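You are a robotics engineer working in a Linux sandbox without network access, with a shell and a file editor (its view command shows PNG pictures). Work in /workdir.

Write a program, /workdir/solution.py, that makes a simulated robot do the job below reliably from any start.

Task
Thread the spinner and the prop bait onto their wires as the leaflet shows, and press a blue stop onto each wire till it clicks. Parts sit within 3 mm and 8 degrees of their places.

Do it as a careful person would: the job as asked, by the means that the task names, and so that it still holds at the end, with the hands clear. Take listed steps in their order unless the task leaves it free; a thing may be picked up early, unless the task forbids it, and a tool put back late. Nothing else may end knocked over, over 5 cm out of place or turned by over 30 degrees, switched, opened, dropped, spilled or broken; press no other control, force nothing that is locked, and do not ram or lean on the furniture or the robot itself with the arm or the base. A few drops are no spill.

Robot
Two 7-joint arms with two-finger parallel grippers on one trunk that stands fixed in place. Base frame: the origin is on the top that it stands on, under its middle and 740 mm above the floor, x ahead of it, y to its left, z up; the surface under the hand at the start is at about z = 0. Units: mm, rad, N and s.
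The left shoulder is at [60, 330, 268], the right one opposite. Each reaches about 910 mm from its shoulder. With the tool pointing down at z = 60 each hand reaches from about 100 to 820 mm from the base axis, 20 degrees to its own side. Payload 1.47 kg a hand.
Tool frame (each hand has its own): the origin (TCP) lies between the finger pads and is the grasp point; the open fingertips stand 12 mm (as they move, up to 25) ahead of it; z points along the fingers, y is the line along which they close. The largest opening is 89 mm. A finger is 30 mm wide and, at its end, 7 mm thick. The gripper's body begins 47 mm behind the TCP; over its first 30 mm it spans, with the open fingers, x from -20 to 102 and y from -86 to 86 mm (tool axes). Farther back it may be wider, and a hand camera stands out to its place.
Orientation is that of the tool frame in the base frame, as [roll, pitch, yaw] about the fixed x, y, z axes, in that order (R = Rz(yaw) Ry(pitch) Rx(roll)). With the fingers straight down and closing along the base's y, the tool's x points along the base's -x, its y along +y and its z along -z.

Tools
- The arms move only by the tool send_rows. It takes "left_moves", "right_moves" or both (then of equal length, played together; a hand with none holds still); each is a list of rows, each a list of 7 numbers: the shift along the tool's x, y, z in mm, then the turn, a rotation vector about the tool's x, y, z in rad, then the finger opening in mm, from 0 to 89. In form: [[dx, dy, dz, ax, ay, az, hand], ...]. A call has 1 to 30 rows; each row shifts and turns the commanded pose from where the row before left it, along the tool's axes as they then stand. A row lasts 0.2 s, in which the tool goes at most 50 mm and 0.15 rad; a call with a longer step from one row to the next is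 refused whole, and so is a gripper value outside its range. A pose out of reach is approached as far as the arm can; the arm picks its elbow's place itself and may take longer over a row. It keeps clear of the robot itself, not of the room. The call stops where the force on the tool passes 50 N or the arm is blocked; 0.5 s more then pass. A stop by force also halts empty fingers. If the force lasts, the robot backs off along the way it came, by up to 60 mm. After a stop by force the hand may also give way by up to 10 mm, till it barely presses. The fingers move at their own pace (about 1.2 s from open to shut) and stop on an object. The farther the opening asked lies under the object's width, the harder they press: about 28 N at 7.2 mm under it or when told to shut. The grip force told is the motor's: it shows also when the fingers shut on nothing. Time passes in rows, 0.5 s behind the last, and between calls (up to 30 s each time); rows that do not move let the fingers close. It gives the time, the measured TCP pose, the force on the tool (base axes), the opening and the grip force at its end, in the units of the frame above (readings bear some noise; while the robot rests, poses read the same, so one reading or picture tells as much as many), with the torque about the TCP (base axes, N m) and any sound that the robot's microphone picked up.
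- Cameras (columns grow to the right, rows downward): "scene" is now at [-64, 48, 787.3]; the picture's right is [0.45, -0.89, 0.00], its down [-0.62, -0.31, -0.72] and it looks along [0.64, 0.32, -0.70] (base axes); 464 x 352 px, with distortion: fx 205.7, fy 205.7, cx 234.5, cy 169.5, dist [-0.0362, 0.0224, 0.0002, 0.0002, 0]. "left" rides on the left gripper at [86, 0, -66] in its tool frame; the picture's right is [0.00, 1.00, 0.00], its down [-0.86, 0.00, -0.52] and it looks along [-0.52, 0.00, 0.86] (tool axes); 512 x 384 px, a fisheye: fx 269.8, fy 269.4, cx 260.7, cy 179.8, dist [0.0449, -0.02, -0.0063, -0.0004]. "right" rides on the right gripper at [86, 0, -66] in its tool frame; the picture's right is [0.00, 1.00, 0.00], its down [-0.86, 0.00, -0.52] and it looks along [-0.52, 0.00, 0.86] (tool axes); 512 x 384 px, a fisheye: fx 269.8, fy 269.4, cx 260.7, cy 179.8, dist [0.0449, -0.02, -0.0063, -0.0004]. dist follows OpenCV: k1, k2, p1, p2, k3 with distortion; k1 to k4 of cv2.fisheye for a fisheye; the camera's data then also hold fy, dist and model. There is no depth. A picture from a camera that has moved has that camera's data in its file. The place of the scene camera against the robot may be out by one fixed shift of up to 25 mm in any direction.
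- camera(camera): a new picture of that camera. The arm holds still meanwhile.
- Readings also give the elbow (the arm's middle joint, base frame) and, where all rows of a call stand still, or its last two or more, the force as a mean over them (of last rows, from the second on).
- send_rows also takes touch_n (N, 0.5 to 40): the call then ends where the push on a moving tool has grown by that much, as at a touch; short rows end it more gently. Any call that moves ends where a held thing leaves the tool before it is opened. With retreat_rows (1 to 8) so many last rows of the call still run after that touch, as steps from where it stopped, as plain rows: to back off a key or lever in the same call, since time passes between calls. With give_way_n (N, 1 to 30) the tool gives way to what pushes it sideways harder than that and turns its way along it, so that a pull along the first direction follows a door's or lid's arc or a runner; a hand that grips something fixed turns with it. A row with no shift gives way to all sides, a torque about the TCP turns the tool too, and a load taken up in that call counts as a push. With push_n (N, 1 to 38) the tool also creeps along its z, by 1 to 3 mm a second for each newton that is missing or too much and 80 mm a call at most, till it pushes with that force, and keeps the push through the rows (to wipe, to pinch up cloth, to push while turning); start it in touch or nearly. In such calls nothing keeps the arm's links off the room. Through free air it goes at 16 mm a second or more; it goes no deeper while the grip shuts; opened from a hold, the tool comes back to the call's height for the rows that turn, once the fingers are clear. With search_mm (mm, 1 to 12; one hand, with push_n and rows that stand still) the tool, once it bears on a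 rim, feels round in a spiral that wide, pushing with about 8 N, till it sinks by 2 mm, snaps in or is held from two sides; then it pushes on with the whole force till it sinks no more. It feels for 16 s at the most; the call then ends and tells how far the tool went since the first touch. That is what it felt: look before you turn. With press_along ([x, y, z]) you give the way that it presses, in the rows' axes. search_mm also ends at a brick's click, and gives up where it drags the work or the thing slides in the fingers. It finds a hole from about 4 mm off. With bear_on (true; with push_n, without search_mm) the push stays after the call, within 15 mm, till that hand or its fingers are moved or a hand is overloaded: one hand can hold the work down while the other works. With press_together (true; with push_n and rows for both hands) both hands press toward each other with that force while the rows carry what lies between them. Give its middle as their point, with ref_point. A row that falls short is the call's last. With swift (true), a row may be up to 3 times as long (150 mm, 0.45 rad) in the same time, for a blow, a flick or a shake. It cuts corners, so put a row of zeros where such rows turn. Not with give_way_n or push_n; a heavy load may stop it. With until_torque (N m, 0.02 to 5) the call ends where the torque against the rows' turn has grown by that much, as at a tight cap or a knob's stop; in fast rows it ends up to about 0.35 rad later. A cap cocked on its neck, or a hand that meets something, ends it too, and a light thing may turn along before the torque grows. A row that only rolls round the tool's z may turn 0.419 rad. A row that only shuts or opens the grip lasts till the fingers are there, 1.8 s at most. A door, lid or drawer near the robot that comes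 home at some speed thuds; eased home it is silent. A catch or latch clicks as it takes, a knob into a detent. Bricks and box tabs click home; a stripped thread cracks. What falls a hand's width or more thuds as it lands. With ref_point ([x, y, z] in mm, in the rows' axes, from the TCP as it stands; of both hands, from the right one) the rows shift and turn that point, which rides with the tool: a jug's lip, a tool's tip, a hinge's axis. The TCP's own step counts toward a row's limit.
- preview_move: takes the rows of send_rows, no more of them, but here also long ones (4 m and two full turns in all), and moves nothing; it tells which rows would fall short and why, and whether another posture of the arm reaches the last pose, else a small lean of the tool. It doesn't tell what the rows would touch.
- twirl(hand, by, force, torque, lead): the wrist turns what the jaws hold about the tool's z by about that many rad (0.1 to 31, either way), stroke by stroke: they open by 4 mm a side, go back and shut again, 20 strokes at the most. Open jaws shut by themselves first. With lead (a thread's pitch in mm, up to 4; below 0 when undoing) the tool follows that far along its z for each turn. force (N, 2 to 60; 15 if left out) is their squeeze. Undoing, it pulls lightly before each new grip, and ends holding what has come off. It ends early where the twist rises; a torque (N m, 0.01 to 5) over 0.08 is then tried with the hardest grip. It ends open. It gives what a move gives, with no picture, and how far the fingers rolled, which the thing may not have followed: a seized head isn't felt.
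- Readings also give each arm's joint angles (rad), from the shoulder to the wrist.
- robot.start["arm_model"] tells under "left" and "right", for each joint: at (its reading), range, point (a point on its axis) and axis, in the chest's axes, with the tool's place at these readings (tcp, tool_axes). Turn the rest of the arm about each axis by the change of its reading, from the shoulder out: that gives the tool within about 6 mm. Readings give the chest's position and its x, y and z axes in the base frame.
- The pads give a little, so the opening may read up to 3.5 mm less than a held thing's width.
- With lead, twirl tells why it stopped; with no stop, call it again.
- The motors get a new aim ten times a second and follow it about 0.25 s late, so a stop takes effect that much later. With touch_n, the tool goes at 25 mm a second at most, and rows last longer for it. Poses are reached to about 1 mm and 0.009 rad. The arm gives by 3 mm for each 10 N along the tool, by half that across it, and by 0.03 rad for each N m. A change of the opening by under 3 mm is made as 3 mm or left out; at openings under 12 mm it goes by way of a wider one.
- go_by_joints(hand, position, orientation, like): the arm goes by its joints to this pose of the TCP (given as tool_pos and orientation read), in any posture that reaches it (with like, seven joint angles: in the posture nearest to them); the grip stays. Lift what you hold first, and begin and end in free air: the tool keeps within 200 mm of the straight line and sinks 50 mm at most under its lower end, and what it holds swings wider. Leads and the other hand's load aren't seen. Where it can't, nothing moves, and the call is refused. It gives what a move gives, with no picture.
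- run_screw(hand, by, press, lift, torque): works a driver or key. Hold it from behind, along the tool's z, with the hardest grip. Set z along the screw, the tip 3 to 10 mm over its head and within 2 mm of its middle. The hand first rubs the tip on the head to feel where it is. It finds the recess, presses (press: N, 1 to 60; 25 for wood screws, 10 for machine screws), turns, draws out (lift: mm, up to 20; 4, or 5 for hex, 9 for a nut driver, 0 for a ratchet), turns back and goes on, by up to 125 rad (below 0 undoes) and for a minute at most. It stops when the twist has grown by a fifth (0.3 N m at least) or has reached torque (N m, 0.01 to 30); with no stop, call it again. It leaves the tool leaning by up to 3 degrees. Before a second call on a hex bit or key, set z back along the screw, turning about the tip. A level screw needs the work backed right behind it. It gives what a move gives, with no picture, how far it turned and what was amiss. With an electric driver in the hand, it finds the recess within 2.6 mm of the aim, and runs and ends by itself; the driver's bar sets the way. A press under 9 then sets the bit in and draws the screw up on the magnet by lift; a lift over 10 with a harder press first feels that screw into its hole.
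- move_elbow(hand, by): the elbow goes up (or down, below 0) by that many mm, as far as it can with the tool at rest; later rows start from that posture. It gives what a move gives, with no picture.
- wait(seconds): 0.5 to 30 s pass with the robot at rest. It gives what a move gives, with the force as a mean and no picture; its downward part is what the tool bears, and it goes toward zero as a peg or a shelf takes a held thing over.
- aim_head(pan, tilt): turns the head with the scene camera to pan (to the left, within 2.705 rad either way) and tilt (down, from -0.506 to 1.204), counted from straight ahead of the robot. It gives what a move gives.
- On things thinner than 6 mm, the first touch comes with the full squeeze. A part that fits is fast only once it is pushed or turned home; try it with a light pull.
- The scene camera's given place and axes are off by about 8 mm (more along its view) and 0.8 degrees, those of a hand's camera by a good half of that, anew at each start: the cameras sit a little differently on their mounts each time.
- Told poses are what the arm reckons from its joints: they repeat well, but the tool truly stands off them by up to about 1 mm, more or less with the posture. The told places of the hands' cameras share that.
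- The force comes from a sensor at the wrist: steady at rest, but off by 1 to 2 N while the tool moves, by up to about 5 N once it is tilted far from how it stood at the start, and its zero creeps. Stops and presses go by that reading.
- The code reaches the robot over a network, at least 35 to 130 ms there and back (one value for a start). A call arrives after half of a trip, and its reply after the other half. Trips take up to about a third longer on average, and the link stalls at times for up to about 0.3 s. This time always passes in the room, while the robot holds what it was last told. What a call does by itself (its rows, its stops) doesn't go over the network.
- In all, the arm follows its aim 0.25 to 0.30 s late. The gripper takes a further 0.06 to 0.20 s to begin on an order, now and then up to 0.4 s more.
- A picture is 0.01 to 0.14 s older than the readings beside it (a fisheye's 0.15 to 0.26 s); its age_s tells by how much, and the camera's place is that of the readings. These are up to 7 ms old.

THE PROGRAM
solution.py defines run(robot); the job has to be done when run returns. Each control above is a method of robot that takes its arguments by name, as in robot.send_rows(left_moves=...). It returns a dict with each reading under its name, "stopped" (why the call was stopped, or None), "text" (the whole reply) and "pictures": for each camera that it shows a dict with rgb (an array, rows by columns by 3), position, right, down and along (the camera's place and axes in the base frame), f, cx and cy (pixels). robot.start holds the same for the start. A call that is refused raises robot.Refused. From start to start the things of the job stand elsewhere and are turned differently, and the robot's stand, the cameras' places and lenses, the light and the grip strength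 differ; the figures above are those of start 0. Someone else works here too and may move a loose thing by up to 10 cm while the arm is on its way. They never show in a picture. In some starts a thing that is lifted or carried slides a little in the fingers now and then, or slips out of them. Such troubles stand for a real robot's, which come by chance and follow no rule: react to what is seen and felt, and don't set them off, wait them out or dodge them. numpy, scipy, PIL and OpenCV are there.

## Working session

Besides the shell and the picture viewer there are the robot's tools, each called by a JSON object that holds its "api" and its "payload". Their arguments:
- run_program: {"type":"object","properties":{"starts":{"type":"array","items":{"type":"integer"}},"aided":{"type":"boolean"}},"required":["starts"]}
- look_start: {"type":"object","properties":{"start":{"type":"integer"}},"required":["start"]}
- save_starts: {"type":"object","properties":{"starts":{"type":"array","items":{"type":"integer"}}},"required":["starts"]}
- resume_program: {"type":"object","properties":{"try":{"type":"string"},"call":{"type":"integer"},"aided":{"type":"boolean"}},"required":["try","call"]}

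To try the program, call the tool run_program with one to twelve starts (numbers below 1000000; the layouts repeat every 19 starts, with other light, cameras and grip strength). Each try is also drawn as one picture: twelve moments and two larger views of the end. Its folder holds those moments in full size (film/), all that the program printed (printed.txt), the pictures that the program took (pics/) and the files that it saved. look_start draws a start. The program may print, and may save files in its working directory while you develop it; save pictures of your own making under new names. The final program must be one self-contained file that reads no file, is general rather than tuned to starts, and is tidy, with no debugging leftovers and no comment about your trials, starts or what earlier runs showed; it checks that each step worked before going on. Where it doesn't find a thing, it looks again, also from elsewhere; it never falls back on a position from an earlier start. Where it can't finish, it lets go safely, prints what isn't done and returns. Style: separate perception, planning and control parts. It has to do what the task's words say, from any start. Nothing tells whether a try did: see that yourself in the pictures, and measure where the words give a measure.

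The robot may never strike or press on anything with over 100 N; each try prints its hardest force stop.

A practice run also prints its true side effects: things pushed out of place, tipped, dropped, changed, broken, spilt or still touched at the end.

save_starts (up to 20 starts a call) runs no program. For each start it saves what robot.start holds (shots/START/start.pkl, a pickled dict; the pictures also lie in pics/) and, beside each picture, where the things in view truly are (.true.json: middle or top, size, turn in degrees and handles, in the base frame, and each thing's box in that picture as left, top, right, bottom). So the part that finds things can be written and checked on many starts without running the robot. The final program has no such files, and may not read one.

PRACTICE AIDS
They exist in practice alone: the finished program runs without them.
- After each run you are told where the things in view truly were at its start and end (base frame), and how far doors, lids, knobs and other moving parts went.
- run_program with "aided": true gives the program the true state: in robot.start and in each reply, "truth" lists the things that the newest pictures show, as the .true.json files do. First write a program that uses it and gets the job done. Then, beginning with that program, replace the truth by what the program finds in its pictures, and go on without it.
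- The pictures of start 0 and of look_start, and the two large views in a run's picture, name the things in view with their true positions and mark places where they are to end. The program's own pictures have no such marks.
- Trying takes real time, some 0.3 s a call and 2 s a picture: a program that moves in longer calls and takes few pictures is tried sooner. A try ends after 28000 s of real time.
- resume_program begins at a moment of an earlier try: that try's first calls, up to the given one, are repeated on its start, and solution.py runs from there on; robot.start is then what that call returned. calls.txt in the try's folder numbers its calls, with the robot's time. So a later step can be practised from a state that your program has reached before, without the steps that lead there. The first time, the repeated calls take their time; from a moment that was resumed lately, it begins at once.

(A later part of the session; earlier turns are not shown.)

```bash
cd /workdir && cat src/k_kinematics.py src/l_space.py
```

```text
# ======================================================================================
# Planning
# ======================================================================================

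class Kinematics:
    """One arm's chain, worked on many postures at once."""

    def __init__(self, model, chest):
        self.at = np.array(model["at"])
        self.low, self.high = np.array(model["range"]).T
        self.points = chest.apply(model["point"])
        self.axes = unit(np.array(model["axis"]) @ chest.R.T)
        axes = Rotation.from_matrix(np.array(model["tool_axes"]).T).as_matrix()
        self.tool = chest @ Pose(np.array(model["tcp"]), axes)
        self.shoulder = self.points[0]
        self._skew = np.array([np.cross(np.eye(3), a) for a in self.axes])

    def chain(self, q):
        """Joint points (n, 7, 3), joint axes (n, 7, 3), tool places (n, 3) and tool axes (n, 3, 3)."""
        change = np.atleast_2d(q) - self.at
        R, t = np.tile(np.eye(3), (len(change), 1, 1)), np.zeros((len(change), 3))
        points, axes = [], []
        for i, K in enumerate(self._skew):
            points.append(R @ self.points[i] + t)
            axes.append(R @ self.axes[i])
            a = change[:, i, None, None]
            R = R @ (np.eye(3) + np.sin(a) * K + (1 - np.cos(a)) * (K @ K))
            t = points[-1] - R @ self.points[i]
        return np.stack(points, 1), np.stack(axes, 1), R @ self.tool.p + t, R @ self.tool.R

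    def pose(self, q):
        _, _, p, R = self.chain(q)
        return Pose(p[0], R[0])

    def may_reach(self, tool, spare=0.0):
        """A quick test that rules out poses for which the arm is too short."""
        return norm(tool.p - 247 * tool.R[:, 2] - self.shoulder) < 722 + spare

    def jacobian(self, points, axes, p):
        return np.concatenate([np.cross(axes, p[:, None] - points) / 300, axes], 2).transpose(0, 2, 1)

    def solve(self, p, R, q, rounds=40, margin=0.06):
        """Postures near q for the tool poses (p, R), and which of them get there."""
        q = np.array(np.atleast_2d(q), float)
        p, R = np.broadcast_to(p, (len(q), 3)), np.broadcast_to(R, (len(q), 3, 3))
        done = np.zeros(len(q), bool)
        for _ in range(rounds):
            live = np.flatnonzero(~done)
            if not len(live):
                break
            points, axes, tool_p, tool_R = self.chain(q[live])
            error = np.hstack([(p[live] - tool_p) / 300, rotvec_of(R[live] @ tool_R.transpose(0, 2, 1))])
            size = np.linalg.norm(error, axis=1)
            done[live] = size < 1e-3
            J = self.jacobian(points, axes, tool_p)
            damping = (1e-4 + 0.05 * size * size)[:, None, None] * np.eye(6)
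            step = (J.transpose(0, 2, 1) @ np.linalg.solve(J @ J.transpose(0, 2, 1) + damping, error[..., None]))[..., 0]
            step *= np.minimum(1, 0.5 / np.maximum(np.abs(step).max(1), 1e-9))[:, None]
            q[live] = np.clip(q[live] + step, self.low + margin, self.high - margin)
        return q, done

    def dexterity(self, q):
        """The Jacobian's least singular value: near 0 the arm cannot move some way."""
        points, axes, p, _ = self.chain(q)
        return np.linalg.svd(self.jacobian(points, axes, p), compute_uv=False)[:, -1]

    def seeds(self, place):
        """Postures to start a search from: the elbow up and swung to either side, the wrist in its several ways."""
        azimuth = azimuth_of(place - self.shoulder)
        wrists = ((0, 0.5, 0), (0, -0.6, 0), (1.5, 0.8, -1.5), (-1.5, 0.8, 1.5),
                  (0, 0.8, 2.5), (0, 0.8, -2.5), (1.5, 0.8, 1.5), (-1.5, 0.8, -1.5))
        return np.array([(swing - azimuth, 0.3, -swing, 2.0, *wrist)
                         for swing in (-1.0, -0.5, 0.0, 0.5, 1.0) for wrist in wrists])


def segment_distance(points, a, b):
    """Distances (n, m) of m points from n segments."""
    ab = (b - a)[:, None]
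    ap = points[None] - a[:, None]
    along = np.clip((ap * ab).sum(-1) / np.maximum((ab * ab).sum(-1), 1e-9), 0, 1)
    return np.linalg.norm(ap - along[..., None] * ab, axis=-1)


class Space:
    """What stands on the bench, as points on its surfaces, and the room that is left for the arm."""

    PALM_MARGIN = 4.0

    def __init__(self, kinematics, points):
        self.kinematics = kinematics
        self.points = points
        self.tree = cKDTree(points)
        self.coarse = self._thinned(points, 5.0)
        self.tall = self._thinned(points[points[:, 2] > 45], 12.0)

    @staticmethod
    def _thinned(points, cell):
        points = points[np.argsort(-points[:, 2])]
        return points[np.unique(np.floor(points / cell), axis=0, return_index=True)[1]]

    def finger_room(self, tool, opening):
        near = self.points[self.tree.query_ball_point(tool.apply([0, 0, -10]), 45 + opening / 2 + 20)]
        if not len(near):
            return 20.0
        return float(min(20.0, box_distance(tool.local(near), finger_boxes(opening)).min()))

    def palm_room(self, tool, opening):
        boxes = np.concatenate([PALM_BOXES, finger_boxes(opening)[[3, 7]]])
        room = tool.apply(box_corners(boxes).reshape(-1, 3))[:, 2].min()
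        local = tool.local(self.coarse)
        near = local[(np.abs(local - [25, 0, -110]) < [110, 110, 105]).all(1)]
        if len(near):
            room = min(room, box_distance(near, boxes).min())
        return float(min(20.0, room - self.PALM_MARGIN))

    def hand_room(self, tool, opening):
        return min(self.finger_room(tool, opening), self.palm_room(tool, opening))

    def load_room(self, points):
        return float(min(20.0, points[:, 2].min(), self.tree.query(points, distance_upper_bound=20)[0].min()))

    def arm_room(self, q):
        """For each posture, how far the links from the shoulder to the flange stay from everything."""
        points, axes, p, R = self.kinematics.chain(q)
        shoulder, elbow, wrist = points[:, 1], points[:, 3], points[:, 5]
        back, side = axes[:, 4], axes[:, 5]
        forearm, fork = wrist + 320 * back, wrist + 160 * back
        bow, housing = wrist + 70 * back + 52 * side, wrist + 54 * side
        head, flange = p - 250 * R[:, :, 2], p - 195 * R[:, :, 2]
        links = [(shoulder, elbow, 75), (elbow, forearm, 62), (forearm, fork, 48), (fork, wrist, 43), (fork, bow, 43),
                 (bow, housing, 43), (wrist - 16 * side, housing, 45), (wrist, head, 46), (wrist, flange, 42),
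                 (head, flange, 43)]
        room = np.full(len(p), np.inf)
        for a, b, radius in links:
            room = np.minimum(room, np.minimum(a[:, 2], b[:, 2]) - radius - 20)
            if len(self.tall) and min(a[:, 2].min(), b[:, 2].min()) < self.tall[:, 2].max() + radius + 40:
                room = np.minimum(room, segment_distance(self.tall, a, b).min(1) - radius)
        return np.minimum(room, 40.0)
```

```bash
cd /workdir && cat src/m_planner.py
```

```text
TRAVEL_HEIGHT = 270.0
BORE_LEAN = math.radians(46)        # at this lean the camera looks straight down the bore of a held part
FLOOR_GAP = 1.7                     # between the fingers and what the part rests on
PAD_POINT = np.array([-10.0, 0.0, 20.0])        # about where a held part is, in the tool frame
TURNING_SLACK = 16.0                # by which the jaws open wider than a threaded part that is to be turned
# Beyond these angles the joints near their ends or wind the arm up; leaning back further, the elbow meets the trunk.
EASY_ANGLES = np.array([(-1.7, -0.8, -1.4, 0.0, -2.3, -1.0, -2.7), (1.7, 1.5, 1.4, 2.7, 2.3, 2.0, 2.7)])
SHOULDER_LIMIT = -1.08
LEAST_DEXTERITY = 0.08              # below this lie the arm's dead spots, which a move by the joints cannot cross
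CARRYING_LEVELS = (36, 52, 75, 105, 140)        # for the lowest point of a hand and what it carries
# The azimuths, leans and rolls of the hand, in degrees, that are tried on a stray part: at first, and in a tight spot.
SHIFTING_GRIDS = ((range(0, 360, 15), range(-24, 61, 12), (0,)), (range(0, 360, 6), range(-36, 67, 6), (0, -12, 12)))
RELEASE_AXES = ([tool_axes(0, lean) for lean in np.radians(range(-48, 79, 6))]
                + [turn([roll, 0, 0]) @ tool_axes(0, lean)
                   for lean in np.radians(range(-48, 61, 12)) for roll in np.radians((-30, 30, -55, 55))])


def raised(pose, z=TRAVEL_HEIGHT):
    return Pose(np.array([pose.p[0], pose.p[1], max(z, pose.p[2])]), pose.R)


def facing(tool):
    """The level direction toward the camera's side of the hand."""
    return unit(np.cross(UP, tool.R[:, 1]) * [1, 1, 0])


def lean_of(tool):
    return math.atan2(tool.R[2, 0], -tool.R[2, 2])


def holding(held, foot, yaw):
    """The tool pose that holds a part upright with its foot there."""
    return Pose(foot, turn(UP * yaw)) @ held.inverse()


def spun(pose, centre, angle):
    """The pose turned about the plumb line through the centre."""
    R = turn(UP * angle)
    return Pose(centre + R @ (pose.p - centre), R @ pose.R)


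def lowest_finger(tool, opening):
    return tool.apply(box_corners(finger_boxes(opening)).reshape(-1, 3))[:, 2].min()


def in_steps(poses, distance, angle):
    """Poses along straight lines through these, the first left out, no farther apart than so much."""
    for a, b in zip(poses, poses[1:]):
        count = max(1, *np.ceil(np.divide(a.gap(b), (distance, angle))).astype(int))
        yield from (a.toward(b, (i + 1) / count) for i in range(count))


def cheapest(candidates, appraise, tries=30):
    """The best plan from (least cost, candidate) pairs, and its cost. appraise gives (further cost, plan or None)."""
    best, best_cost = None, math.inf
    for cost, candidate in sorted(candidates, key=lambda pair: pair[0]):
        if cost >= best_cost - 0.4 or tries <= 0:
            break
        result = appraise(candidate)
        if result and result[1] is not None and cost + result[0] < best_cost:
            best, best_cost = result[1], cost + result[0]
        if result and best is not None:
            tries -= 1 if result[1] is None else 6
    return best, best_cost


@dataclass(frozen=True)
class Grasp:
    kind: Kind
    tool: Pose
    held: Pose              # the part in the tool frame
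    pad: np.ndarray         # where the pads touch it, in the tool frame
    width: float
    opening: float
    threads: bool = True    # else it only serves to set the part down somewhere better
    hover: Pose = None
    aside: Pose = None      # a second place to look from
    posture: np.ndarray = None

    @property
    def likely_openings(self):
        """Between which openings the shut fingers have got the part as planned."""
        return (self.width - 4 if self.threads else 4.0), self.width + 3

    def at_level(self, tool, level):
        """The pose moved up or down till the lowest point of the hand and the part is at this level."""
        points = np.vstack([self.held.apply(self.kind.outline), *box_corners(finger_boxes(self.width)),
                            *box_corners(PALM_BOXES)])
        return tool.shifted((level - tool.apply(points)[:, 2].min()) * UP)

    def slid(self, by):
        return replace(self, held=self.held.shifted(by), pad=self.pad + by)

    def releases(self):
        """Costs, tool axes and tool heights for letting the part go on the bench, best so that it comes to stand."""
        kind, axes = self.kind, np.array([self.tool.R] + RELEASE_AXES)
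        ups = axes[:, 2].T
        part, fingers, palm = (-(points.reshape(-1, 3) @ ups).min(0) for points in (
            self.held.apply(kind.outline), box_corners(finger_boxes(self.opening)), box_corners(PALM_BOXES)))
        heights = np.max([part, fingers + 1, palm + 12], 0)
        cosines = self.held.R[:, 2] @ ups
        tilts = np.arccos(np.clip(np.abs(cosines) if kind.either_way_up else cosines, -1, 1))
        if kind.winged:
            costs = 8 * np.maximum(0, tilts - 0.45)
        else:
            costs = 2 * np.minimum(tilts, 0.7 + np.abs(tilts - math.pi / 2)) + 4 * np.maximum(0, tilts - math.pi / 2)
        costs += 10 * kind.soft * np.minimum(tilts, 0.6)
        return costs + (heights - part) / 6 + 1.5 * np.abs(ups[1]), axes, heights


@dataclass(frozen=True)
class Stroke:
    """Tool poses to go through, after any from which to look, starting from a posture at travelling height."""
    poses: tuple
    posture: np.ndarray
    lookouts: tuple = ()


@dataclass(frozen=True)
class Threading:
    yaw: float              # of the part
    lowest: float           # how far down the hand can carry the part's foot
    stroke: Stroke


@dataclass
class Setbacks:
    """What has not worked so far, so that the next plan is another one."""
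    grasps: list = field(default_factory=list)
    postures: list = field(default_factory=list)

    def count(self, tool):
        return sum(other.gap(tool)[0] < 45 and other.gap(tool)[1] < 0.4 for other in self.grasps)

    def near(self, part):
        return sum(norm(tool.p - part.middle) < 45 for tool in self.grasps)

    def shuns(self, q):
        return (np.abs(q[:, None] - np.reshape(self.postures, (-1, 7))).max(2) < 0.2).any(1)


class Planner:
    """Chooses poses and postures that the arm reaches and that keep it clear of what is on the bench."""

    def __init__(self, kinematics, scene, joints, setbacks, but=None):
        self.kinematics, self.scene, self.joints, self.setbacks = kinematics, scene, joints, setbacks
        self.space = Space(kinematics, scene.obstacles(but))
        self.tool = kinematics.pose(joints)

    # ---- the arm ----

    def radial(self, place):
        return azimuth_of(place - self.kinematics.shoulder)

    def off_radial(self, tool):
        return abs(wrap(azimuth_of(facing(tool)) - self.radial(tool.p)))

    def follow(self, q, poses):
        """For each posture, the cost of going on from it through the poses; infinite where the arm cannot."""
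        kinematics, cost, live = self.kinematics, np.zeros(len(q)), np.arange(len(q))
        for pose in poses:
            if not len(q):
                break
            previous, (q, good) = q, kinematics.solve(pose.p, pose.R, q, 25, 0.1)
            room = self.space.arm_room(q)
            strain = (15 * np.maximum(0, 0.2 - kinematics.dexterity(q)) + np.maximum(0, 35 - room) / 8
                      + np.maximum(0, 520 - kinematics.chain(q)[0][:, 3, 2]) / 150
                      + 1.5 * np.abs(q - np.clip(q, *EASY_ANGLES)).sum(1))
            good &= (room > 12) & (np.abs(q - previous).max(1) < 1.3) & (q[:, 1] > SHOULDER_LIMIT)
            cost[live] += np.where(good, (strain + 0.3 * np.abs(q - previous).sum(1)) / math.sqrt(len(poses)), np.inf)
            live, q = live[good], q[good]
        return cost

    def posture(self, poses):
        """(cost, posture or None): the best one over the first pose from which the arm can go through them all."""
        kinematics, high = self.kinematics, raised(poses[0])
        if not all(kinematics.may_reach(pose) for pose in poses):
            return 0.0, None
        q, good = kinematics.solve(high.p, high.R, np.vstack([self.joints, kinematics.seeds(high.p)]), 40, 0.2)
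        q = q[good & ~self.setbacks.shuns(q)]
        q = q[np.unique(np.round(q / 0.25), axis=0, return_index=True)[1]]
        if not len(q):
            return 0.0, None
        on_the_way = kinematics.dexterity(np.linspace(self.joints, q, 12).reshape(-1, 7)).reshape(12, -1).min(0)
        cost = (0.15 * np.abs(q - self.joints).sum(1) + 0.8 * (on_the_way < LEAST_DEXTERITY)
                + self.follow(q, (high, high.toward(poses[0], 0.6)) + tuple(poses)))
        return (float(cost.min()), q[cost.argmin()]) if np.isfinite(cost).any() else (0.0, None)

    def stroke(self, poses, lookouts=()):
        cost, posture = self.posture(tuple(lookouts) + tuple(poses))
        return cost, None if posture is None else Stroke(tuple(poses), posture, tuple(lookouts))

    def route(self, posture, stride):
        """Postures to go by up to this one, or None. They keep the hand high and leave out the arm's dead spots."""
        kinematics, chance = self.kinematics, np.random.default_rng(len(self.setbacks.postures))
        distance = norm(kinematics.pose(posture).p - self.tool.p)
        count = int(max(np.abs(posture - self.joints).max() / 0.7, distance / stride)) + 1
        least = min(LEAST_DEXTERITY, 0.8 * kinematics.dexterity([self.joints, posture]).min())
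        for size, lift, straight in itertools.product(np.linspace(0, 1.5, 16), (0, 50, 110, 180), (True, False)):
            shares = np.linspace(0, 1, count + 1 + (lift > 0) + 2 * (size > 0))[:, None]
            elbow, wrist, *bends = min(1.0, 3 * size) * chance.normal(0, (0.6, 0.9, 0.2 * size, 0.4 * size))
            swerve = np.sin(math.pi * shares) * [elbow, bends[0], -elbow, 0, wrist, bends[1], -wrist]
            even = self.joints + shares * (posture - self.joints) + swerve
            _, _, p, R = kinematics.chain(even)
            places = np.linspace(p[0], p[-1], len(p)) if straight else p
            places[:, 2] = np.maximum(places[:, 2], TRAVEL_HEIGHT + lift)
            q = np.vstack([self.joints, kinematics.solve(places, R, even, 25, 0.15)[0][1:-1], posture])
            fine = np.vstack([np.linspace(a, b, 13)[1:] for a, b in zip(q, q[1:])])
            tools = [Pose(*pose) for pose in zip(*kinematics.chain(fine)[2:])]
            if (np.abs(np.diff(q, axis=0)).max() < 1.5 and not self.setbacks.shuns(q[1:-1]).any()
                    and kinematics.dexterity(fine).min() > least and self.space.arm_room(fine).min() > 12
                    and fine[:, 1].min() > min(SHOULDER_LIMIT, self.joints[1]) - 0.05
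                    and all(tool.p[2] > TRAVEL_HEIGHT - 22 and self.space.hand_room(tool, 40) > 10 for tool in tools)):
                return q[1:]
        return None

    def can_go(self, poses):
        """Whether the arm gets through these poses along straight lines from where it is, without much strain."""
        return self.follow(self.joints[None], tuple(in_steps((self.tool, *poses), 60, 0.3)))[0] < 9

    def can_carry(self, grasp, poses, room):
        """Whether the hand and its part have this much room all along the way."""
        return all(self.space.load_room((tool @ grasp.held).apply(grasp.kind.outline)) > room
                   and self.space.hand_room(tool, grasp.width) > room for tool in (poses[0], *in_steps(poses, 12, 0.1)))

    def low_way(self, grasp, goals, onward):
        """Start, end and goal of a straight way that leads under or over one of the goals, or None.

        The way is no higher than need be, so that the part cannot fall far.
        """
        ways = ((raised(self.tool, grasp.at_level(self.tool, level).p[2]), grasp.at_level(goal, level), goal)
                for level, goal in itertools.product(CARRYING_LEVELS, goals))
        free = (way for way in ways if self.can_carry(grasp, (raised(way[1], way[2].p[2]), way[1], way[0]), 10))
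        return next((way for way in itertools.islice(free, 4) if self.can_go(way + onward)), None)

    def way_room(self, a, b, opening):
        count = int(norm(b.p - a.p) / 14) + 2
        return min(self.space.hand_room(a.toward(b, share), opening) for share in np.linspace(0, 1, count))

    # ---- picking ----

    @staticmethod
    def pad_points(R, height, width, opening):
        """Places on the pads for the part that keep the fingers off the floor, each with its margin to the edge."""
        slope_x, slope_y, slope_z = R[2]
        spare = height - FLOOR_GAP - abs(slope_y) * (opening / 2 + 7)
        even = min(7.5, spare / (abs(slope_x) - slope_z))
        for x, most in ((even - 15, 7.5), (-4.0, 7.5), (15 - even, 7.5), (-10.0, 5.0), (-11.9, 3.1), (11.9, 3.1)):
            depth = min(most, (spare - PAD_HALF_WIDTH * abs(slope_x) - x * slope_x) / -slope_z)
            margin = min(depth, PAD_HALF_WIDTH - abs(x))
            if margin > 2.7:
                yield margin, np.array([x, 0.0, tip_reach(width) - depth])

    def _grasps(self, part, pose, point, R, width, cost):
        """(cost, grasp) for the ways to take the part at this point with these tool axes."""
        if R[2, 2] > -0.4 or not self.kinematics.may_reach(Pose(point - 20 * R[:, 2], R), 12.0):
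            return
        rough = Pose(point, R)
        nearby = norm((self.tool.p - point)[:2]) < 35 and self.tool.p[2] < TRAVEL_HEIGHT - 30
        cost += 1.5 * (ramp(self.tool.gap(rough)[1], 0.1, 0.35) if nearby else 1.0) + 2.5 * self.setbacks.count(rough)
        cost += 1.2 * self.off_radial(rough) * math.hypot(R[0, 2], R[1, 2]) + 2 * abs(R[2, 1])
        height = point[2] - part.skin[:, 2].min()
        for slack, slack_cost in ((14, 0.0), (7, 0.7)):
            for margin, pad in self.pad_points(R, height, width, width + slack):
                tool = Pose(point - R @ pad, R)
                yield (cost + slack_cost + 0.25 * (7.5 - margin) + 0.02 * (pad[0] + PAD_HALF_WIDTH),
                       Grasp(part.kind, tool, tool.inverse() @ pose, pad, width, width + slack))

    def _fits(self, grasp):
        """Whether the fingers find room, and meet the part nowhere but between their pads."""
        return (self.space.hand_room(grasp.tool, grasp.opening) > 0.9
                and box_distance(grasp.held.apply(grasp.kind.skin), finger_boxes(grasp.width + 2)).min() > -0.5)

    def _ways_in(self, grasp):
        """(room, hover) for the ways to bring the open fingers round the part: straight down, or along themselves."""
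        tool, opening = grasp.tool, grasp.opening
        part = Part(grasp.kind, tool @ grasp.held)
        wire = self.scene.caught_on(part)
        rise = max(35.0, part.skin[:, 2].max() + 16 - lowest_finger(tool, opening),
                   wire.tip + 12 - part.skin[:, 2].min() if wire else 0.0)
        for way in [UP] + [tool.R[:, 2] / tool.R[2, 2]] * (not grasp.threads and not wire):
            hover = tool.shifted(rise * way)
            passing = min(box_distance(tool.toward(hover, share).local(part.skin), finger_boxes(opening)).min()
< truncated lines 286-290 >
... _approach(self, grasp, out_of_reach):
        """(cost, the grasp with its way in or None), or nothing where the hand has no room."""
        tool, opening, key = grasp.tool, grasp.opening, np.round(grasp.tool.R, 2).tobytes()
        if out_of_reach.count(key) > 1 or not self._fits(grasp):
            return None
        room, hover = next((way for way in self._ways_in(grasp) if way[0] > 1.2), (0.0, None))
        if hover is None:
            return None
        for offset in (-55 * facing(tool), 50 * tool.R[:, 1], -50 * tool.R[:, 1], 45 * UP):
            aside = hover.shifted(offset + 15 * UP)
            if min(self.way_room(raised(hover), aside, opening), self.way_room(aside, hover, opening)) > 5:
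                cost, posture = self.posture((hover, aside, tool))
                if posture is not None:
                    return cost + 0.5 * max(0.0, 5.5 - room), replace(grasp, hover=hover, aside=aside, posture=posture)
                if self.posture((hover, tool))[1] is None:
                    break
        out_of_reach.append(key)
        return 0.0, None

    def at_hand(self, grasp):
        """Whether the hand hovers so near that it can go on to the grasp from where it is."""
        distance, angle = self.tool.gap(grasp.hover)
        return (distance < 25 and angle < 0.35 and self.way_room(self.tool, grasp.hover, grasp.opening) > 1
                and np.isfinite(self.follow(self.joints[None], (grasp.hover, grasp.tool))[0]))

    def grasp(self, part, wire):
        """A grasp from which the part can be threaded, or None."""
        kind, candidates, threadings, out_of_reach = part.kind, [], {}, []
        if kind.soft and not part.upright:
            return None
        for pose in part.both_ways:
            reference = -UP if abs(part.axis[2]) < 0.6 else part.middle - self.kinematics.shoulder
            spins = azimuth_of(pose.R.T @ reference) + np.arange(24) * math.pi / 12
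            for spin, lean, (rank, height) in itertools.product(
                    (0.0, math.pi) if kind.winged else spins, np.radians((10, 22, 34, 46, 58, 70, 80, 90, 100)),
                    enumerate(kind.grip_heights)):
                candidates += self._grasps(part, pose, pose.apply(height * UP), pose.R @ tool_axes(spin, lean),
                                           kind.grip_width, 4 * abs(lean - BORE_LEAN) + 0.6 * rank)

        def appraise(grasp):
            result = self._approach(grasp, out_of_reach)
            if result is None or result[1] is None:
                return result
            key = np.round(np.append(grasp.held.R if kind.yaw_period else grasp.held.R[:, 2], grasp.pad / 40), 1)
            if key.tobytes() not in threadings:
                threadings[key.tobytes()] = self.threading(grasp, wire)
            threading, cost = threadings[key.tobytes()]
            return result[0] + cost, result[1] if threading else None

        return cheapest(candidates, appraise, 40 if kind.yaw_period else 24)[0]

    @staticmethod
    def _pinch(part, point, R):
        """Where jaws with these axes meet the part round this point: the middle, the width, and how skew they grip."""
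        local = (part.skin - point) @ R
        local = local[(np.abs(local[:, 0]) < PAD_HALF_WIDTH) & (local[:, 2] < 6)]
        low, high = local[:, 1].min(), local[:, 1].max()
        a, b = local[local[:, 1] < low + 0.6].mean(0), local[local[:, 1] > high - 0.6].mean(0)
        middle = (a + b) / 2
        return point + R[:, 1] * (low + high) / 2, high - low, (norm((b - a)[::2]) + norm(middle[::2])) / (high - low)

    def _shiftings(self, part, axes):
        """(cost, grasp) for the ways to pinch the part anywhere along its bore with any of these tool axes."""
        kind = part.kind
        heights = kind.grip_heights + (kind.height / 2,) + (kind.height / 4,) * (kind.height > 20)
        for R, height in itertools.product(axes, dict.fromkeys(heights)):
            middle, width, skew = self._pinch(part, part.pose.apply(height * UP), R)
            if skew < 1.0 and width < 65:
                for cost, grasp in self._grasps(part, part.pose, middle, R, width, 4 * skew):
                    yield (cost + 0.5 * abs(lean_of(grasp.tool) - 0.3) + grasp.releases()[0].min(),
                           replace(grasp, threads=False))

    def shifting(self, part):
        """Any grasp that lifts the part, so that it can be set down somewhere better; or None."""
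        lying = abs(part.axis[2]) < 0.6
        first = part.yaw if part.kind.winged else azimuth_of(part.axis) if lying else self.radial(part.middle)
        for azimuths, leans, rolls in SHIFTING_GRIDS:
            axes = [tool_axes(first + azimuth, lean) @ turn([roll, 0, 0])
                    for azimuth, lean, roll in itertools.product(*map(np.radians, (azimuths, leans, rolls)))]
            axes = [R for R in axes if self.space.palm_room(Pose(part.middle - 20 * R[:, 2], R), 20) > -10]
            out_of_reach = []
            grasp = cheapest(self._shiftings(part, axes), lambda grasp: self._approach(grasp, out_of_reach), 18)[0]
            if grasp:
                return grasp
        return None

    def free_places(self):
        """(cost, place) for open places on the bench that the arm reaches with ease."""
        shoulder = self.kinematics.shoulder * [1, 1, 0]
        places = np.array([shoulder + distance * heading(azimuth) for distance in range(380, 661, 20)
                           for azimuth in np.arange(-0.8, 0.8, 0.04)])
        places = places[self.scene.well_on_bench(places)]
        room = np.minimum(cKDTree(self.space.coarse[:, :2]).query(places[:, :2])[0], 70)
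        costs = (70 - room) / 8 + np.abs(np.linalg.norm(places - shoulder, axis=1) - 500) / 100
        chosen = []
        for i in np.argsort(costs):
            if len(chosen) < 8 and room[i] > 30 and all(norm(places[i] - other) > 40 for _, other in chosen):
                chosen.append((costs[i], places[i]))
        return chosen

    def setting_down(self, grasp):
        """A stroke that sets the held part down in the open, or None."""
        releases, candidates = sorted(zip(*grasp.releases()), key=lambda release: release[0])[:5], []
        for (place_cost, place), (cost, R, height), angle in itertools.product(
                self.free_places(), releases, np.arange(12) * math.pi / 6):
            tool, outward = Pose(height * UP, turn(UP * angle) @ R), heading(self.radial(place))
            part = Part(grasp.kind, tool @ grasp.held)
            cost += place_cost + 1.5 * (norm(tool.R[:2, 2]) - tool.R[:, 2] @ outward) - facing(tool) @ outward * 0.3
            cost += norm((place - self.tool.p)[:2]) / 400 + 0.2 * tool.gap(self.tool)[1]
            if not part.upright:
                cost += 2 - 2 * max(pose.R[:, 2] @ outward for pose in part.both_ways)
            candidates.append((cost, tool.shifted(place - part.middle * [1, 1, 0])))

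        def appraise(tool):
            if self.way_room(tool, raised(tool), grasp.opening) > 4:
                return self.stroke((tool.shifted(20 * UP), tool))
            return None

        return cheapest(candidates, appraise, 12)[0]

    # ---- threading ----

    def views_beside(self, tool, opening):
        """(grey, side, pose) for poses beside this one that see the holder; grey if no wood lies behind a held part."""
        holder, leaflet, options = self.scene.holder, self.scene.leaflet, []
        lean = min(lean_of(tool), BORE_LEAN + 0.06)
        R = tool_axes(azimuth_of(facing(tool)), lean)
        base = Pose(tool.apply(PAD_POINT) - R @ PAD_POINT + 15 * (lean_of(tool) - lean) * UP, R)
        for back, side in itertools.product((70, 45, 100, 10), (50, -50, 75, -75, 110, -110)):
            pose = base.shifted(side * R[:, 1] - (back + 120 * (lean - BORE_LEAN)) * facing(tool))
            eye, pad = pose.apply(CAMERA_MOUNT.p), pose.apply(PAD_POINT)
            behind = eye + (pad - eye) * (eye[2] - holder.TOP) / max(eye[2] - pad[2], 30)
            options.append((bool(holder.covers(behind, 24) or (leaflet and leaflet.pose.local(behind)[1] > -24)), side, pose))
        for option in sorted(options, key=lambda option: (option[0], abs(option[1]) > 100)):
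            if min(self.way_room(option[2], tool, opening), self.way_room(option[2], raised(option[2]), opening)) > 6:
                yield option

    def lookouts(self, tool, opening):
        """Two poses, to the left and to the right of this one, to see the holder from; or none."""
        options = self.views_beside(tool, opening)
        _, side, last = next(options, (None, 0, None))
        return next(((pose, last) for _, other, pose in options if side * other < 0), ())

    def low_approach(self, grasp, stroke):
        """A low way to beside the stroke, as its start, two poses to look from and one to rise to; or None."""
        if self.tool.p[2] > stroke.poses[0].p[2] - 30:
            return None
        options = sorted(self.views_beside(stroke.poses[0], grasp.opening),
                         key=lambda option: 150 * option[0] + abs(option[1]) + norm(option[2].p - self.tool.p))
        way = self.low_way(grasp, [pose for _, _, pose in options[:10]], stroke.poses)
        return way and (way[0], way[1].toward(way[0], 55 / max(55, way[0].gap(way[1])[0])), way[1], way[2])

    def over_wires(self, grasp, wire, yaw):
        """The tool pose that holds the part over its wire, clear of both tips."""
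        hang = -min(grasp.kind.outline[:, 2].min(), lowest_finger(grasp.held.inverse(), grasp.width), 0.0)
        return holding(grasp.held, self.scene.holder.on_wire(wire, PROP_BAIT.tip + hang + 16), yaw)

    def threading(self, grasp, wire):
        """(plan or None, cost) for bringing a held part down its wire."""
        kind, held, holder = grasp.kind, grasp.held, self.scene.holder
        seat, candidates = self.scene.seat(kind, wire), []
        for yaw in holder.yaw + np.arange(24) * math.pi / 12:
            askew = abs(wrap(yaw - holder.yaw, kind.yaw_period)) if kind.yaw_period else 0.0
            over = self.over_wires(grasp, wire, yaw)
            cost = 1.8 * (askew > 0.1) + 0.3 * askew + 0.7 * self.off_radial(over) + 0.3 * over.gap(grasp.tool)[1]
            candidates.append((cost, (yaw, over)))

        def appraise(candidate):
            (yaw, over), lowest = candidate, math.inf
            if not self.kinematics.may_reach(over):
                return None
            for z in np.linspace(wire.tip + 10, seat, int((wire.tip + 10 - seat) / 4) + 2):
                tool = holding(held, holder.on_wire(wire, z), yaw)
                if self.space.palm_room(tool, grasp.opening) < 4 or min(
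                        self.space.finger_room(tool, width) for width in (grasp.width, grasp.opening)) < 0.4:
                    break
                lowest = z
            lookouts = self.lookouts(over, grasp.opening) if lowest < max(seat, wire.tip - 14) + 1 else ()
            if not lookouts:
                return None
            for z in dict.fromkeys((lowest, max(lowest, wire.tip - 30))):
                cost, stroke = self.stroke((over, holding(held, holder.on_wire(wire, z), yaw)), lookouts)
                if stroke:
                    return cost + (z - seat) / (25 if kind.yaw_period else 50), Threading(yaw, z, stroke)
            return 0.0, None

        return cheapest(candidates, appraise, 20)

    def turning(self, part, by):
        """A stroke that comes down on a threaded part and turns it by that much, or as far as it can; or None."""
        kind, candidates = part.kind, []
        point, opening = part.pose.apply(kind.grip_heights[0] * UP), kind.grip_width + TURNING_SLACK
        other_way = by - math.copysign(kind.yaw_period, by)
        for spin, lean, x, (angle, cost) in itertools.product(
                np.arange(0, 6.2, math.pi if kind.winged else math.pi / 6), np.radians((0, 15, 30, 46, 58)),
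                (-10.5, 0, 10.5), ((by, 0), (other_way, abs(other_way) - abs(by)), (by / 2, 3), (by / 4, 6))):
            R, pad = part.pose.R @ tool_axes(spin, lean), np.array([x, 0, tip_reach(kind.grip_width) - 4])
            tool = Pose(point - R @ pad, R)
            grasp = Grasp(kind, tool, tool.inverse() @ part.pose, pad, kind.grip_width, opening)
            candidates.append((cost + self.off_radial(spun(tool, point, angle / 2)) * math.sin(lean), (grasp, angle)))

        def appraise(candidate):
            grasp, angle = candidate
            arc = [spun(grasp.tool, point, a) for a in np.linspace(0, angle, int(abs(angle) / 0.25) + 2)]
            if not (self._fits(grasp) and all(self.space.hand_room(tool, grasp.width) > 0.3 for tool in arc)
                    and all(self.space.palm_room(tool, opening) > 5 for tool in arc)
                    and all(self.way_room(tool, raised(tool), opening) > 2.5 for tool in (arc[0], arc[-1]))):
                return None
            over = arc[0].shifted((PROP_BAIT.tip + 22 - lowest_finger(arc[0], opening)) * UP)
            lookouts = self.lookouts(over, opening)
            return self.stroke([over] + arc, lookouts) if lookouts else None

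        return cheapest(candidates, appraise, 14)[0]

    def pressing(self, wire):
        """A stroke that brings the shut fingertips straight down on the wire's stop, or None."""
        top = self.scene.holder.on_wire(wire, PROP_BAIT.tip + STOP.height + 8 + tip_reach(0))

        def appraise(azimuth):
            over = Pose(top, tool_axes(azimuth, 0.0))
            lookouts = self.lookouts(over, 0)
            return self.stroke((over, over.shifted(-35 * UP)), lookouts) if lookouts else None

        return cheapest([(0.4 * abs(a), self.radial(top) + a) for a in np.arange(-3, 3.1, 0.5)], appraise)[0]

    # ---- looking ----

    def viewing(self, place, azimuth, slant, distance):
        """A stroke to where the camera sees the place from this far, about along the azimuth and so far off plumb."""
        def appraise(pose):
            if lowest_finger(pose, 0) < 22 or self.way_room(pose, raised(pose), 0) < 12:
                return None
            return self.stroke((pose,))

        candidates = []
        for (swing, steeper, cost), turn_by, lean in itertools.product(
                ((0, 0, 0), (0.4, 0, 2), (-0.4, 0, 2), (0, 0.3, 3)), np.arange(-6, 6) * math.pi / 6,
                np.radians((-15, 0, 15, 31, 46, 60))):
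            R = tool_axes(azimuth + swing + turn_by, lean)
            toward_camera = math.cos(slant - steeper) * UP - math.sin(slant - steeper) * heading(azimuth + swing)
            pose = Pose(place + distance * toward_camera - R @ CAMERA_MOUNT.p, R)
            x, y, z = unit((pose @ CAMERA_MOUNT).local(place))
            if z > 0.73 and -0.45 < y < (0.02 if abs(x) < 0.3 else 0.3):
                candidates.append((cost + 4 * (1 - z) + self.off_radial(pose) * math.sin(abs(lean)), pose))
        return cheapest(candidates, appraise, 12)[0]
```

```bash
cd /workdir && cat src/p_arm.py
```

```text
# ======================================================================================
# Control
# ======================================================================================

class Slipped(Exception):
    """The part has left the fingers."""


class Unfinished(Exception):
    """A step that cannot be done."""


def reading_pose(reading, hand):
    return Pose(np.array(reading[hand + "_tool_pos"], float),
                Rotation.from_euler("xyz", reading[hand + "_orientation"]).as_matrix())


class Arm:
    """One arm with its gripper and camera. It keeps track of the commanded pose, on which all rows build."""

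    def __init__(self, robot, hand):
        self.robot, self.hand, self.reading = robot, hand, robot.start
        chest = Pose(np.array(self.reading["chest position"]), np.array(self.reading["chest axes"]).T)
        self.kinematics = Kinematics(self.reading["arm_model"][hand], chest)
        self.eye = Eye()
        self.aim = self.pose
        self.asked_opening = min(89.0, self.opening)
        self.held_width = None
        self.clicked = False

    @property
    def pose(self):
        return reading_pose(self.reading, self.hand)

    @property
    def joints(self):
        return np.array(self.reading[self.hand + "_joint angles"])

    @property
    def force(self):
        return np.array(self.reading[self.hand + "_force"])

    @property
    def opening(self):
        return float(self.reading[self.hand + "_opening"])

    def _note(self, reading):
        self.reading = reading
        self.clicked |= any(word in str(reading.get("heard")) for word in ("click", "snap"))
        DBG('heard', reading["heard"]) if reading.get("heard") else 0
        if self.held_width and (self.opening < min(self.held_width - 4.5, 7.0) or "left the tool" in str(reading["stopped"])):
            DBG('SLIPPED', self.opening, self.pose.p, reading["stopped"])
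            self.held_width, self.aim = None, self.pose
            raise Slipped("the part slipped out of the fingers")

    def move(self, *goals, step=45.0, opening=None, rest=0, **guard):
        """Goes through the goals along straight lines, then rests for so many rows. True if it got there."""
        if opening is not None:
            self.asked_opening = float(np.clip(opening, 0, 89))
        rows, last = [], self.aim
        for start, goal in zip((self.aim,) + goals, goals):
            distance, angle = start.gap(goal)
            count = max(1, math.ceil(distance / step), math.ceil(angle / 0.13))
            for pose in (start.toward(goal, (i + 1) / count) for i in range(count)):
                change, last = last.inverse() @ pose, pose
                rows.append([float(x) for x in (*change.p, *rotvec_of(change.R), self.asked_opening)])
        rows += [[0.0] * 6 + [self.asked_opening]] * rest
        for first in range(0, len(rows), 30):
            self._note(self.robot.send_rows(**{self.hand + "_moves": rows[first:first + 30]}, **guard))
            if self.reading["stopped"] or "would meet" in self.reading["text"]:
                DBG('STOPPED', self.reading["stopped"]) if not guard else 0
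                self.aim = self.pose
                return False
        distance, angle = self.pose.gap(last)
        self.aim = Pose(self.pose.p, last.R) if "give_way_n" in guard else last
        DBG('short', round(distance, 1), round(angle, 2)) if (distance > 3 or angle > 0.04) else 0
        return distance < (7 if "give_way_n" in guard else 3) and angle < 0.04

    def shift(self, by, **how):
        return self.move(self.aim.shifted(by), **how)

    def place(self, goal, step=10.0):
        """Moves, and then makes up for what the fingertips fall short."""
        self.move(goal, step=step, rest=2)
        for _ in range(2):
            pose = self.pose
            miss = goal.apply(PAD_POINT) - pose.apply(PAD_POINT)
            if (norm(miss) < 0.55 and goal.gap(pose)[1] < 0.012) or norm(miss) > 6:
                break
            self.move(goal @ pose.inverse() @ self.aim, rest=2)
        return self.pose.gap(goal)[0] < 2

    def grip(self, opening):
        self.held_width = None
        self.move(self.aim, opening=opening)

    def hold(self, least, most):
        """Shuts the fingers. True if they stop on something of such a width; from then on its loss is noticed."""
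        self.grip(0)
        if least < self.opening < most:
            self.held_width = self.opening
        return self.held_width is not None

    def swing(self, goal, posture):
        """Goes by the joints. True if it got there."""
        try:
            self._note(self.robot.go_by_joints(
                hand=self.hand, position=[float(x) for x in goal.p], like=[float(x) for x in posture],
                orientation=roll_pitch_yaw(goal.R)))
        except self.robot.Refused:
            DBG('refused', goal.p, posture, self.joints)
            return False
        distance, angle = self.pose.gap(goal)
        self.aim = self.pose if self.reading["stopped"] else goal
        DBG('swing off', distance, angle, posture, self.joints) if distance > 4 or np.abs(posture - self.joints).max() > 0.4 else 0
        return distance < 8 and angle < 0.06

    def look(self):
        """A view from where the arm rests."""
        picture = self.robot.camera(camera=self.hand)["pictures"][self.hand]
        view = View(picture, self.pose, self.opening, self.eye)
        DBG_VIEW(view)
        return view
```

```bash
cd /workdir && sed -n 1,300p src/q_job.py
```

```text
# Camera places for the survey, as distance and bearing from the left shoulder, with the hand's azimuth and lean.
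SURVEY = ((470, 27, 27, 0), (560, 22, 20, 31), (715, 22, 25, 31), (785, 11, 15, 31), (660, 3, 5, 31), (530, 0, 0, 31),
          (540, -18, -15, 31), (450, -22, -25, 5), (440, 3, 0, 0))
SURVEY_HEIGHT = 340.0
SURVEY_SWAYS = (0.0, 0.2, -0.15)
# Where to feel for the wire, ahead and to the left of where it is seen; the camera looks again before each group.
THREADING_OFFSETS = (((0, 0),), ((0, 0), (2.5, 0), (-2.5, 0)), ((0, 2.5), (0, -2.5), (5, 0), (-5, 0)),
                     ((3, 3), (-3, 3), (-3, -3), (3, -3)))
YAW_TOLERANCES = np.radians((5, 6.5, 6.5, 6.5, 6.5))
HEAVIEST_PART = 2.5         # in N, with the force reading's error
CARRYING_STRIDE = 70.0      # short hops keep the hand slow, so that a part that slips is not flung


class Job:
    def __init__(self, robot):
        self.robot = robot
        self.arm = Arm(robot, "left")
        self.scene = None
        self.first_seen = []
        self.steps_left = list(STEPS)
        self.survey_posture = None
        self.setbacks = Setbacks()
        self.carried = None

    def planner(self, but=None):
        return Planner(self.arm.kinematics, self.scene, self.arm.joints, self.setbacks, but)

    # ---- getting about ----

    def park_other_arm(self):
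        other = Arm(self.robot, "right")
        x, y, _ = other.kinematics.shoulder + [270, 130, 0]
        high = raised(other.pose, 350.0)
        other.move(high, Pose(np.array([x, y, high.p[2]]), high.R))

    def rise(self):
        if self.arm.aim.p[2] < TRAVEL_HEIGHT - 2:
            self.arm.move(raised(self.arm.aim), step=30)

    def travel(self, pose, posture):
        """Goes up, and over to travelling height above the pose. True if it got there."""
        arm, goal = self.arm, raised(pose)
        self.rise()
        if np.abs(posture - arm.joints).max() < 0.15 and arm.move(goal, step=20):
            return True
        for _ in range(3):
            route = self.planner().route(posture, CARRYING_STRIDE if self.carried else math.inf)
            if route is None:
                DBG('no route', posture, arm.joints)
                break
            refused = next((q for q in route[:-1] if not arm.swing(arm.kinematics.pose(q), q)), None)
            if refused is None:
                if arm.swing(goal, posture):
                    return True
                break
            self.setbacks.postures.append(refused)
        self.setbacks.postures.append(posture)
        return False

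    def view_from(self, *way):
        self.arm.move(*way, step=30, rest=2)
        return self.arm.look()

    def views_of(self, place, directions, distance):
        """Views of a place along each of the (azimuth from the arm's, slant) directions that the arm can manage."""
        views = []
        self.arm.move(raised(self.arm.aim), opening=0)
        for azimuth, slant in directions:
            planner = self.planner()
            stroke = planner.viewing(place, planner.radial(place) + azimuth, slant, distance)
            if stroke and self.travel(stroke.poses[0], stroke.posture):
                views.append(self.view_from(stroke.poses[0]))
        return views

    def wide_views_of(self, place):
        return self.views_of(place * [1, 1, 0], [(1.0, 0.25), (-1.0, 0.25), (0.0, 0.35)], SURVEY_HEIGHT + 20)

    def study(self, part):
        """Close views of a part from above and from all round."""
        directions = [(0.0, 0.2)] + [(azimuth, 0.85) for azimuth in (1.5, 0.5, -0.5, -1.5, math.pi)]
        return self.views_of(part.middle, directions, 190.0)

    # ---- looking round ----

    def survey_views(self, sway=0.0):
        """Views straight down over all of the bench that the arm reaches; a sway moves them all."""
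        arm, poses = self.arm, []
        for distance, bearing, azimuth, lean in SURVEY:
            R = tool_axes(math.radians(azimuth) + 2 * sway, math.radians(lean))
            camera = arm.kinematics.shoulder * [1, 1, 0] + distance * heading(math.radians(bearing) + 0.4 * sway)
            poses.append(Pose(camera + SURVEY_HEIGHT * UP - R @ CAMERA_MOUNT.p, R))
        self.rise()
        if self.scene:
            self.travel(arm.kinematics.pose(self.survey_posture), self.survey_posture)
            planner = self.planner()
            poses = [pose if planner.space.hand_room(pose, 0) > 15 else raised(pose, 320.0) for pose in poses]
        arm.move(raised(poses[0]), opening=0)
        self.survey_posture = arm.joints
        return [self.view_from(pose) for pose in poses]

    def first_survey(self):
        """Finds out how the camera sits, and what is where."""
        arm, views, finger_views = self.arm, [], []
        for sway in SURVEY_SWAYS:
            views += self.survey_views(sway)
            if not finger_views:
                arm.eye.balance(views)
                finger_views = self.finger_views(views)
                seat_camera(arm.eye, finger_views)
                views = [view.afresh() for view in views]
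            self.scene = find_scene(views, finger_views)
            if self.scene:
                self.scene.loose = find_parts([kind for kind, _ in self.steps_left], views, self.scene)
                self.first_seen = list(self.scene.loose)
                self.scene.mark_out()
                DBG_SCENE(self)
                return
        raise Unfinished("the wire holder was not found")

    def finger_views(self, survey):
        """Views of the fingers at three openings, from where the survey showed them against the lightest ground."""
        def lightness(view):
            return np.percentile(view.grey[190:300, 130:390][view.clear[190:300, 130:390] > 0], 15)

        self.arm.move(max(survey, key=lightness).tool)
        views = []
        for opening in (25, 55, 89):
            self.arm.grip(opening)
            self.arm.move(rest=1)
            views.append(self.arm.look())
        return views

    def missing(self, kind):
        """How many more loose parts of a kind the job needs than are known."""
        return sum(other is kind for other, _ in self.steps_left) - sum(part.kind is kind for part in self.scene.loose)

    def look_for(self, kind, views):
        """Adds the missing parts of this kind to the scene, as far as the views show them. True if they show any."""
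        found = find_parts([kind] * self.missing(kind), views, self.scene, self.scene.loose) if views else []
        self.scene.loose += found
        DBG('look for', kind.name, [(part.middle, part.axis) for part in found])
        return bool(found)

    def search(self, kind, near=None):
        """Looks for a missing part round where it was, all over the bench, and then at what is faintly like it."""
        scene, views = self.scene, [] if near is None else self.wide_views_of(near)
        if self.look_for(kind, views):
            return True
        missing = self.missing(kind)
        for sway in SURVEY_SWAYS:
            survey = self.survey_views(sway)
            self.follow_holder(survey)
            scene.loose = find_parts([other for other, _ in self.steps_left], survey, scene)
            DBG_SCENE(self)
            if self.missing(kind) < missing:
                return True
            views += survey
        for suspect in find_parts([kind] * 4, views, scene, scene.loose, FAINT_BELIEF):
            DBG('suspect', suspect.middle, suspect.match)
            part = find_again(suspect, self.study(suspect), scene)
            if part:
                scene.loose.append(part)
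                return True
            scene.decoys.append(suspect)
        return False

    def follow_holder(self, views):
        """Brings the holder's place up to date. True if the views show it."""
        holder = find_holder_again(self.scene, views)
        DBG('holder', holder and (holder.pose.p - self.scene.holder.pose.p).round(1), holder and round(math.degrees(wrap(holder.yaw - self.scene.holder.yaw)), 1))
        if holder:
            self.scene.holder = holder
        return holder is not None

    def holder_stayed(self, views):
        """Finds the holder again, from elsewhere if these views fail. True if they show it about where it was."""
        before = self.scene.holder
        if self.follow_holder(views):
            distance, angle = before.pose.gap(self.scene.holder.pose)
            return distance < 5 and angle < 0.06
        if not self.follow_holder(self.wide_views_of(before.pose.p)) and not self.follow_holder(self.survey_views()):
            raise Unfinished("the wire holder was not found again")
        return False

    def approach_holder(self, stroke, opening=None):
        """Goes by the stroke's lookouts. Gives the holder's small shift since it was planned, or None to plan anew."""
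        arm, first, before = self.arm, stroke.lookouts[0], self.scene.holder
        low = self.carried and self.planner().low_approach(self.carried, stroke)
        distance, angle = arm.aim.gap(first)
        close = distance < 160 and angle < 0.1 and arm.aim.p[2] > first.p[2] - 5
        DBG('low way', low and [pose.p for pose in low]) if self.carried else 0
        if low:
            views = [self.view_from(*low[:2]), self.view_from(low[2])]
        elif close or self.travel(first, stroke.posture):
            if opening is not None:
                arm.grip(opening)
            views = [self.view_from(pose) for pose in stroke.lookouts]
        else:
            return None
        if self.carried:
            self.check_grip(views)
        if not self.holder_stayed(views):
            return None
        if low and not (self.planner().can_go(low[3:] + stroke.poses) and arm.move(low[3], step=30)):
            DBG('cannot go on', arm.joints)
            self.rise()
            return None
        return self.scene.holder.pose @ before.pose.inverse()

    # ---- picking ----

    def choose(self, kind):
        """Of the loose parts of a kind, the one that is easiest to take."""
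        def effort(part):
            distance = norm((part.middle - self.arm.kinematics.shoulder)[:2])
            return abs(distance - 560) + 300 * (not self.undisturbed(part)) + 150 * self.setbacks.near(part)

        return min((part for part in self.scene.loose if part.kind is kind), key=effort, default=None)

    def undisturbed(self, part):
        """Whether the part stands where it stood at first. Any other is studied from all sides before it is taken."""
        return part.upright and part.match > 0.75 * part.kind.usual_match and not self.setbacks.near(part) and any(
            other.kind is part.kind and norm(other.middle - part.middle) < 8 for other in self.first_seen)

    def renew(self, part, views):
        """Puts what the views show of a part in its place in the scene. If it has gone, looks for it and gives None."""
        seen = find_again(part, views, self.scene)
        self.scene.loose = [other for other in self.scene.loose if other is not part] + ([seen] if seen else [])
        if seen is None:
            self.scene.decoys.append(part)
            self.first_seen = [other for other in self.first_seen if norm(other.middle - part.middle) > 8]
            if not self.look_for(part.kind, views[-2:]):
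                self.search(part.kind, part.middle)
        return seen

    def reach_for(self, part, wire):
        """Brings the hand over the part. Gives the part as last seen and its grasp, or None to begin afresh."""
        arm, views, studied = self.arm, [], False
        for _ in range(6):
            planner, grasp = self.planner(part), None
            if studied or self.undisturbed(part):
                grasp = planner.grasp(part, wire) or (planner.shifting(part) if studied else None)
            if grasp and views and planner.at_hand(grasp):
                return part, grasp
            DBG_GRASP(self, part, grasp)
            if grasp and self.travel(grasp.hover, grasp.posture):
                arm.grip(grasp.opening)
                views += [self.view_from(grasp.aside), self.view_from(grasp.hover)]
                DBG('posture drift', (arm.joints - planner.kinematics.solve(grasp.hover.p, grasp.hover.R, grasp.posture)[0][0]).round(2).tolist(), planner.space.arm_room(arm.joints[None]))
                if arm.pose.gap(grasp.hover)[0] > 4:
                    self.setbacks.grasps.append(grasp.tool)
            elif grasp:
                continue
            elif not studied:
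                views, studied = views + self.study(part), True
            else:
                raise Unfinished("the hand finds no way to take the part")
            part = self.renew(part, views) if views else part
            if part is None:
                break
        return None

    def lift(self, hover, unloaded):
        """Lifts what the hand holds. If that is too heavy for a part, as when its board comes along, puts it back."""
        arm, start = self.arm, self.arm.aim
        for pose in (start.toward(hover, 6 / start.gap(hover)[0]), hover):
            arm.move(pose, step=8, rest=2)
            DBG('load', (arm.force - unloaded).round(1))
            if unloaded[2] - arm.force[2] > HEAVIEST_PART:
                arm.move(start, step=4)
                return False
        return True

    def take(self, part, grasp):
        """Closes on the part and lifts it. True if the hand has got it."""
        arm, near = self.arm, grasp.hover.toward(grasp.tool, 0.3)
        arm.move(grasp.hover, step=10, opening=grasp.opening)
        placed, unloaded = arm.place(near), arm.force
        if placed and not arm.shift(grasp.tool.p - near.p, step=4.0, touch_n=4):
            DBG('touched', arm.pose.p - grasp.tool.p, arm.force)
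            arm.shift(1.5 * UP)
        try:
            held = arm.pose.p[2] < grasp.tool.p[2] + 3.5 and arm.hold(*grasp.likely_openings)
            DBG('closed', arm.opening, arm.pose.p - grasp.tool.p)
            miss = (arm.pose.local(grasp.tool.apply(grasp.pad)) - grasp.pad) * [1, 0, 1]
            if held and self.lift(grasp.hover, unloaded):
                self.scene.loose.remove(part)
                self.carried = grasp.slid(miss)
                self.check_grip([arm.look()])
                return True
            DBG('MISSED', arm.opening)
            self.setbacks.grasps.append(grasp.tool)
        except Slipped:
            pass
        arm.grip(grasp.opening)
        arm.move(grasp.hover, step=10)
        return False
```

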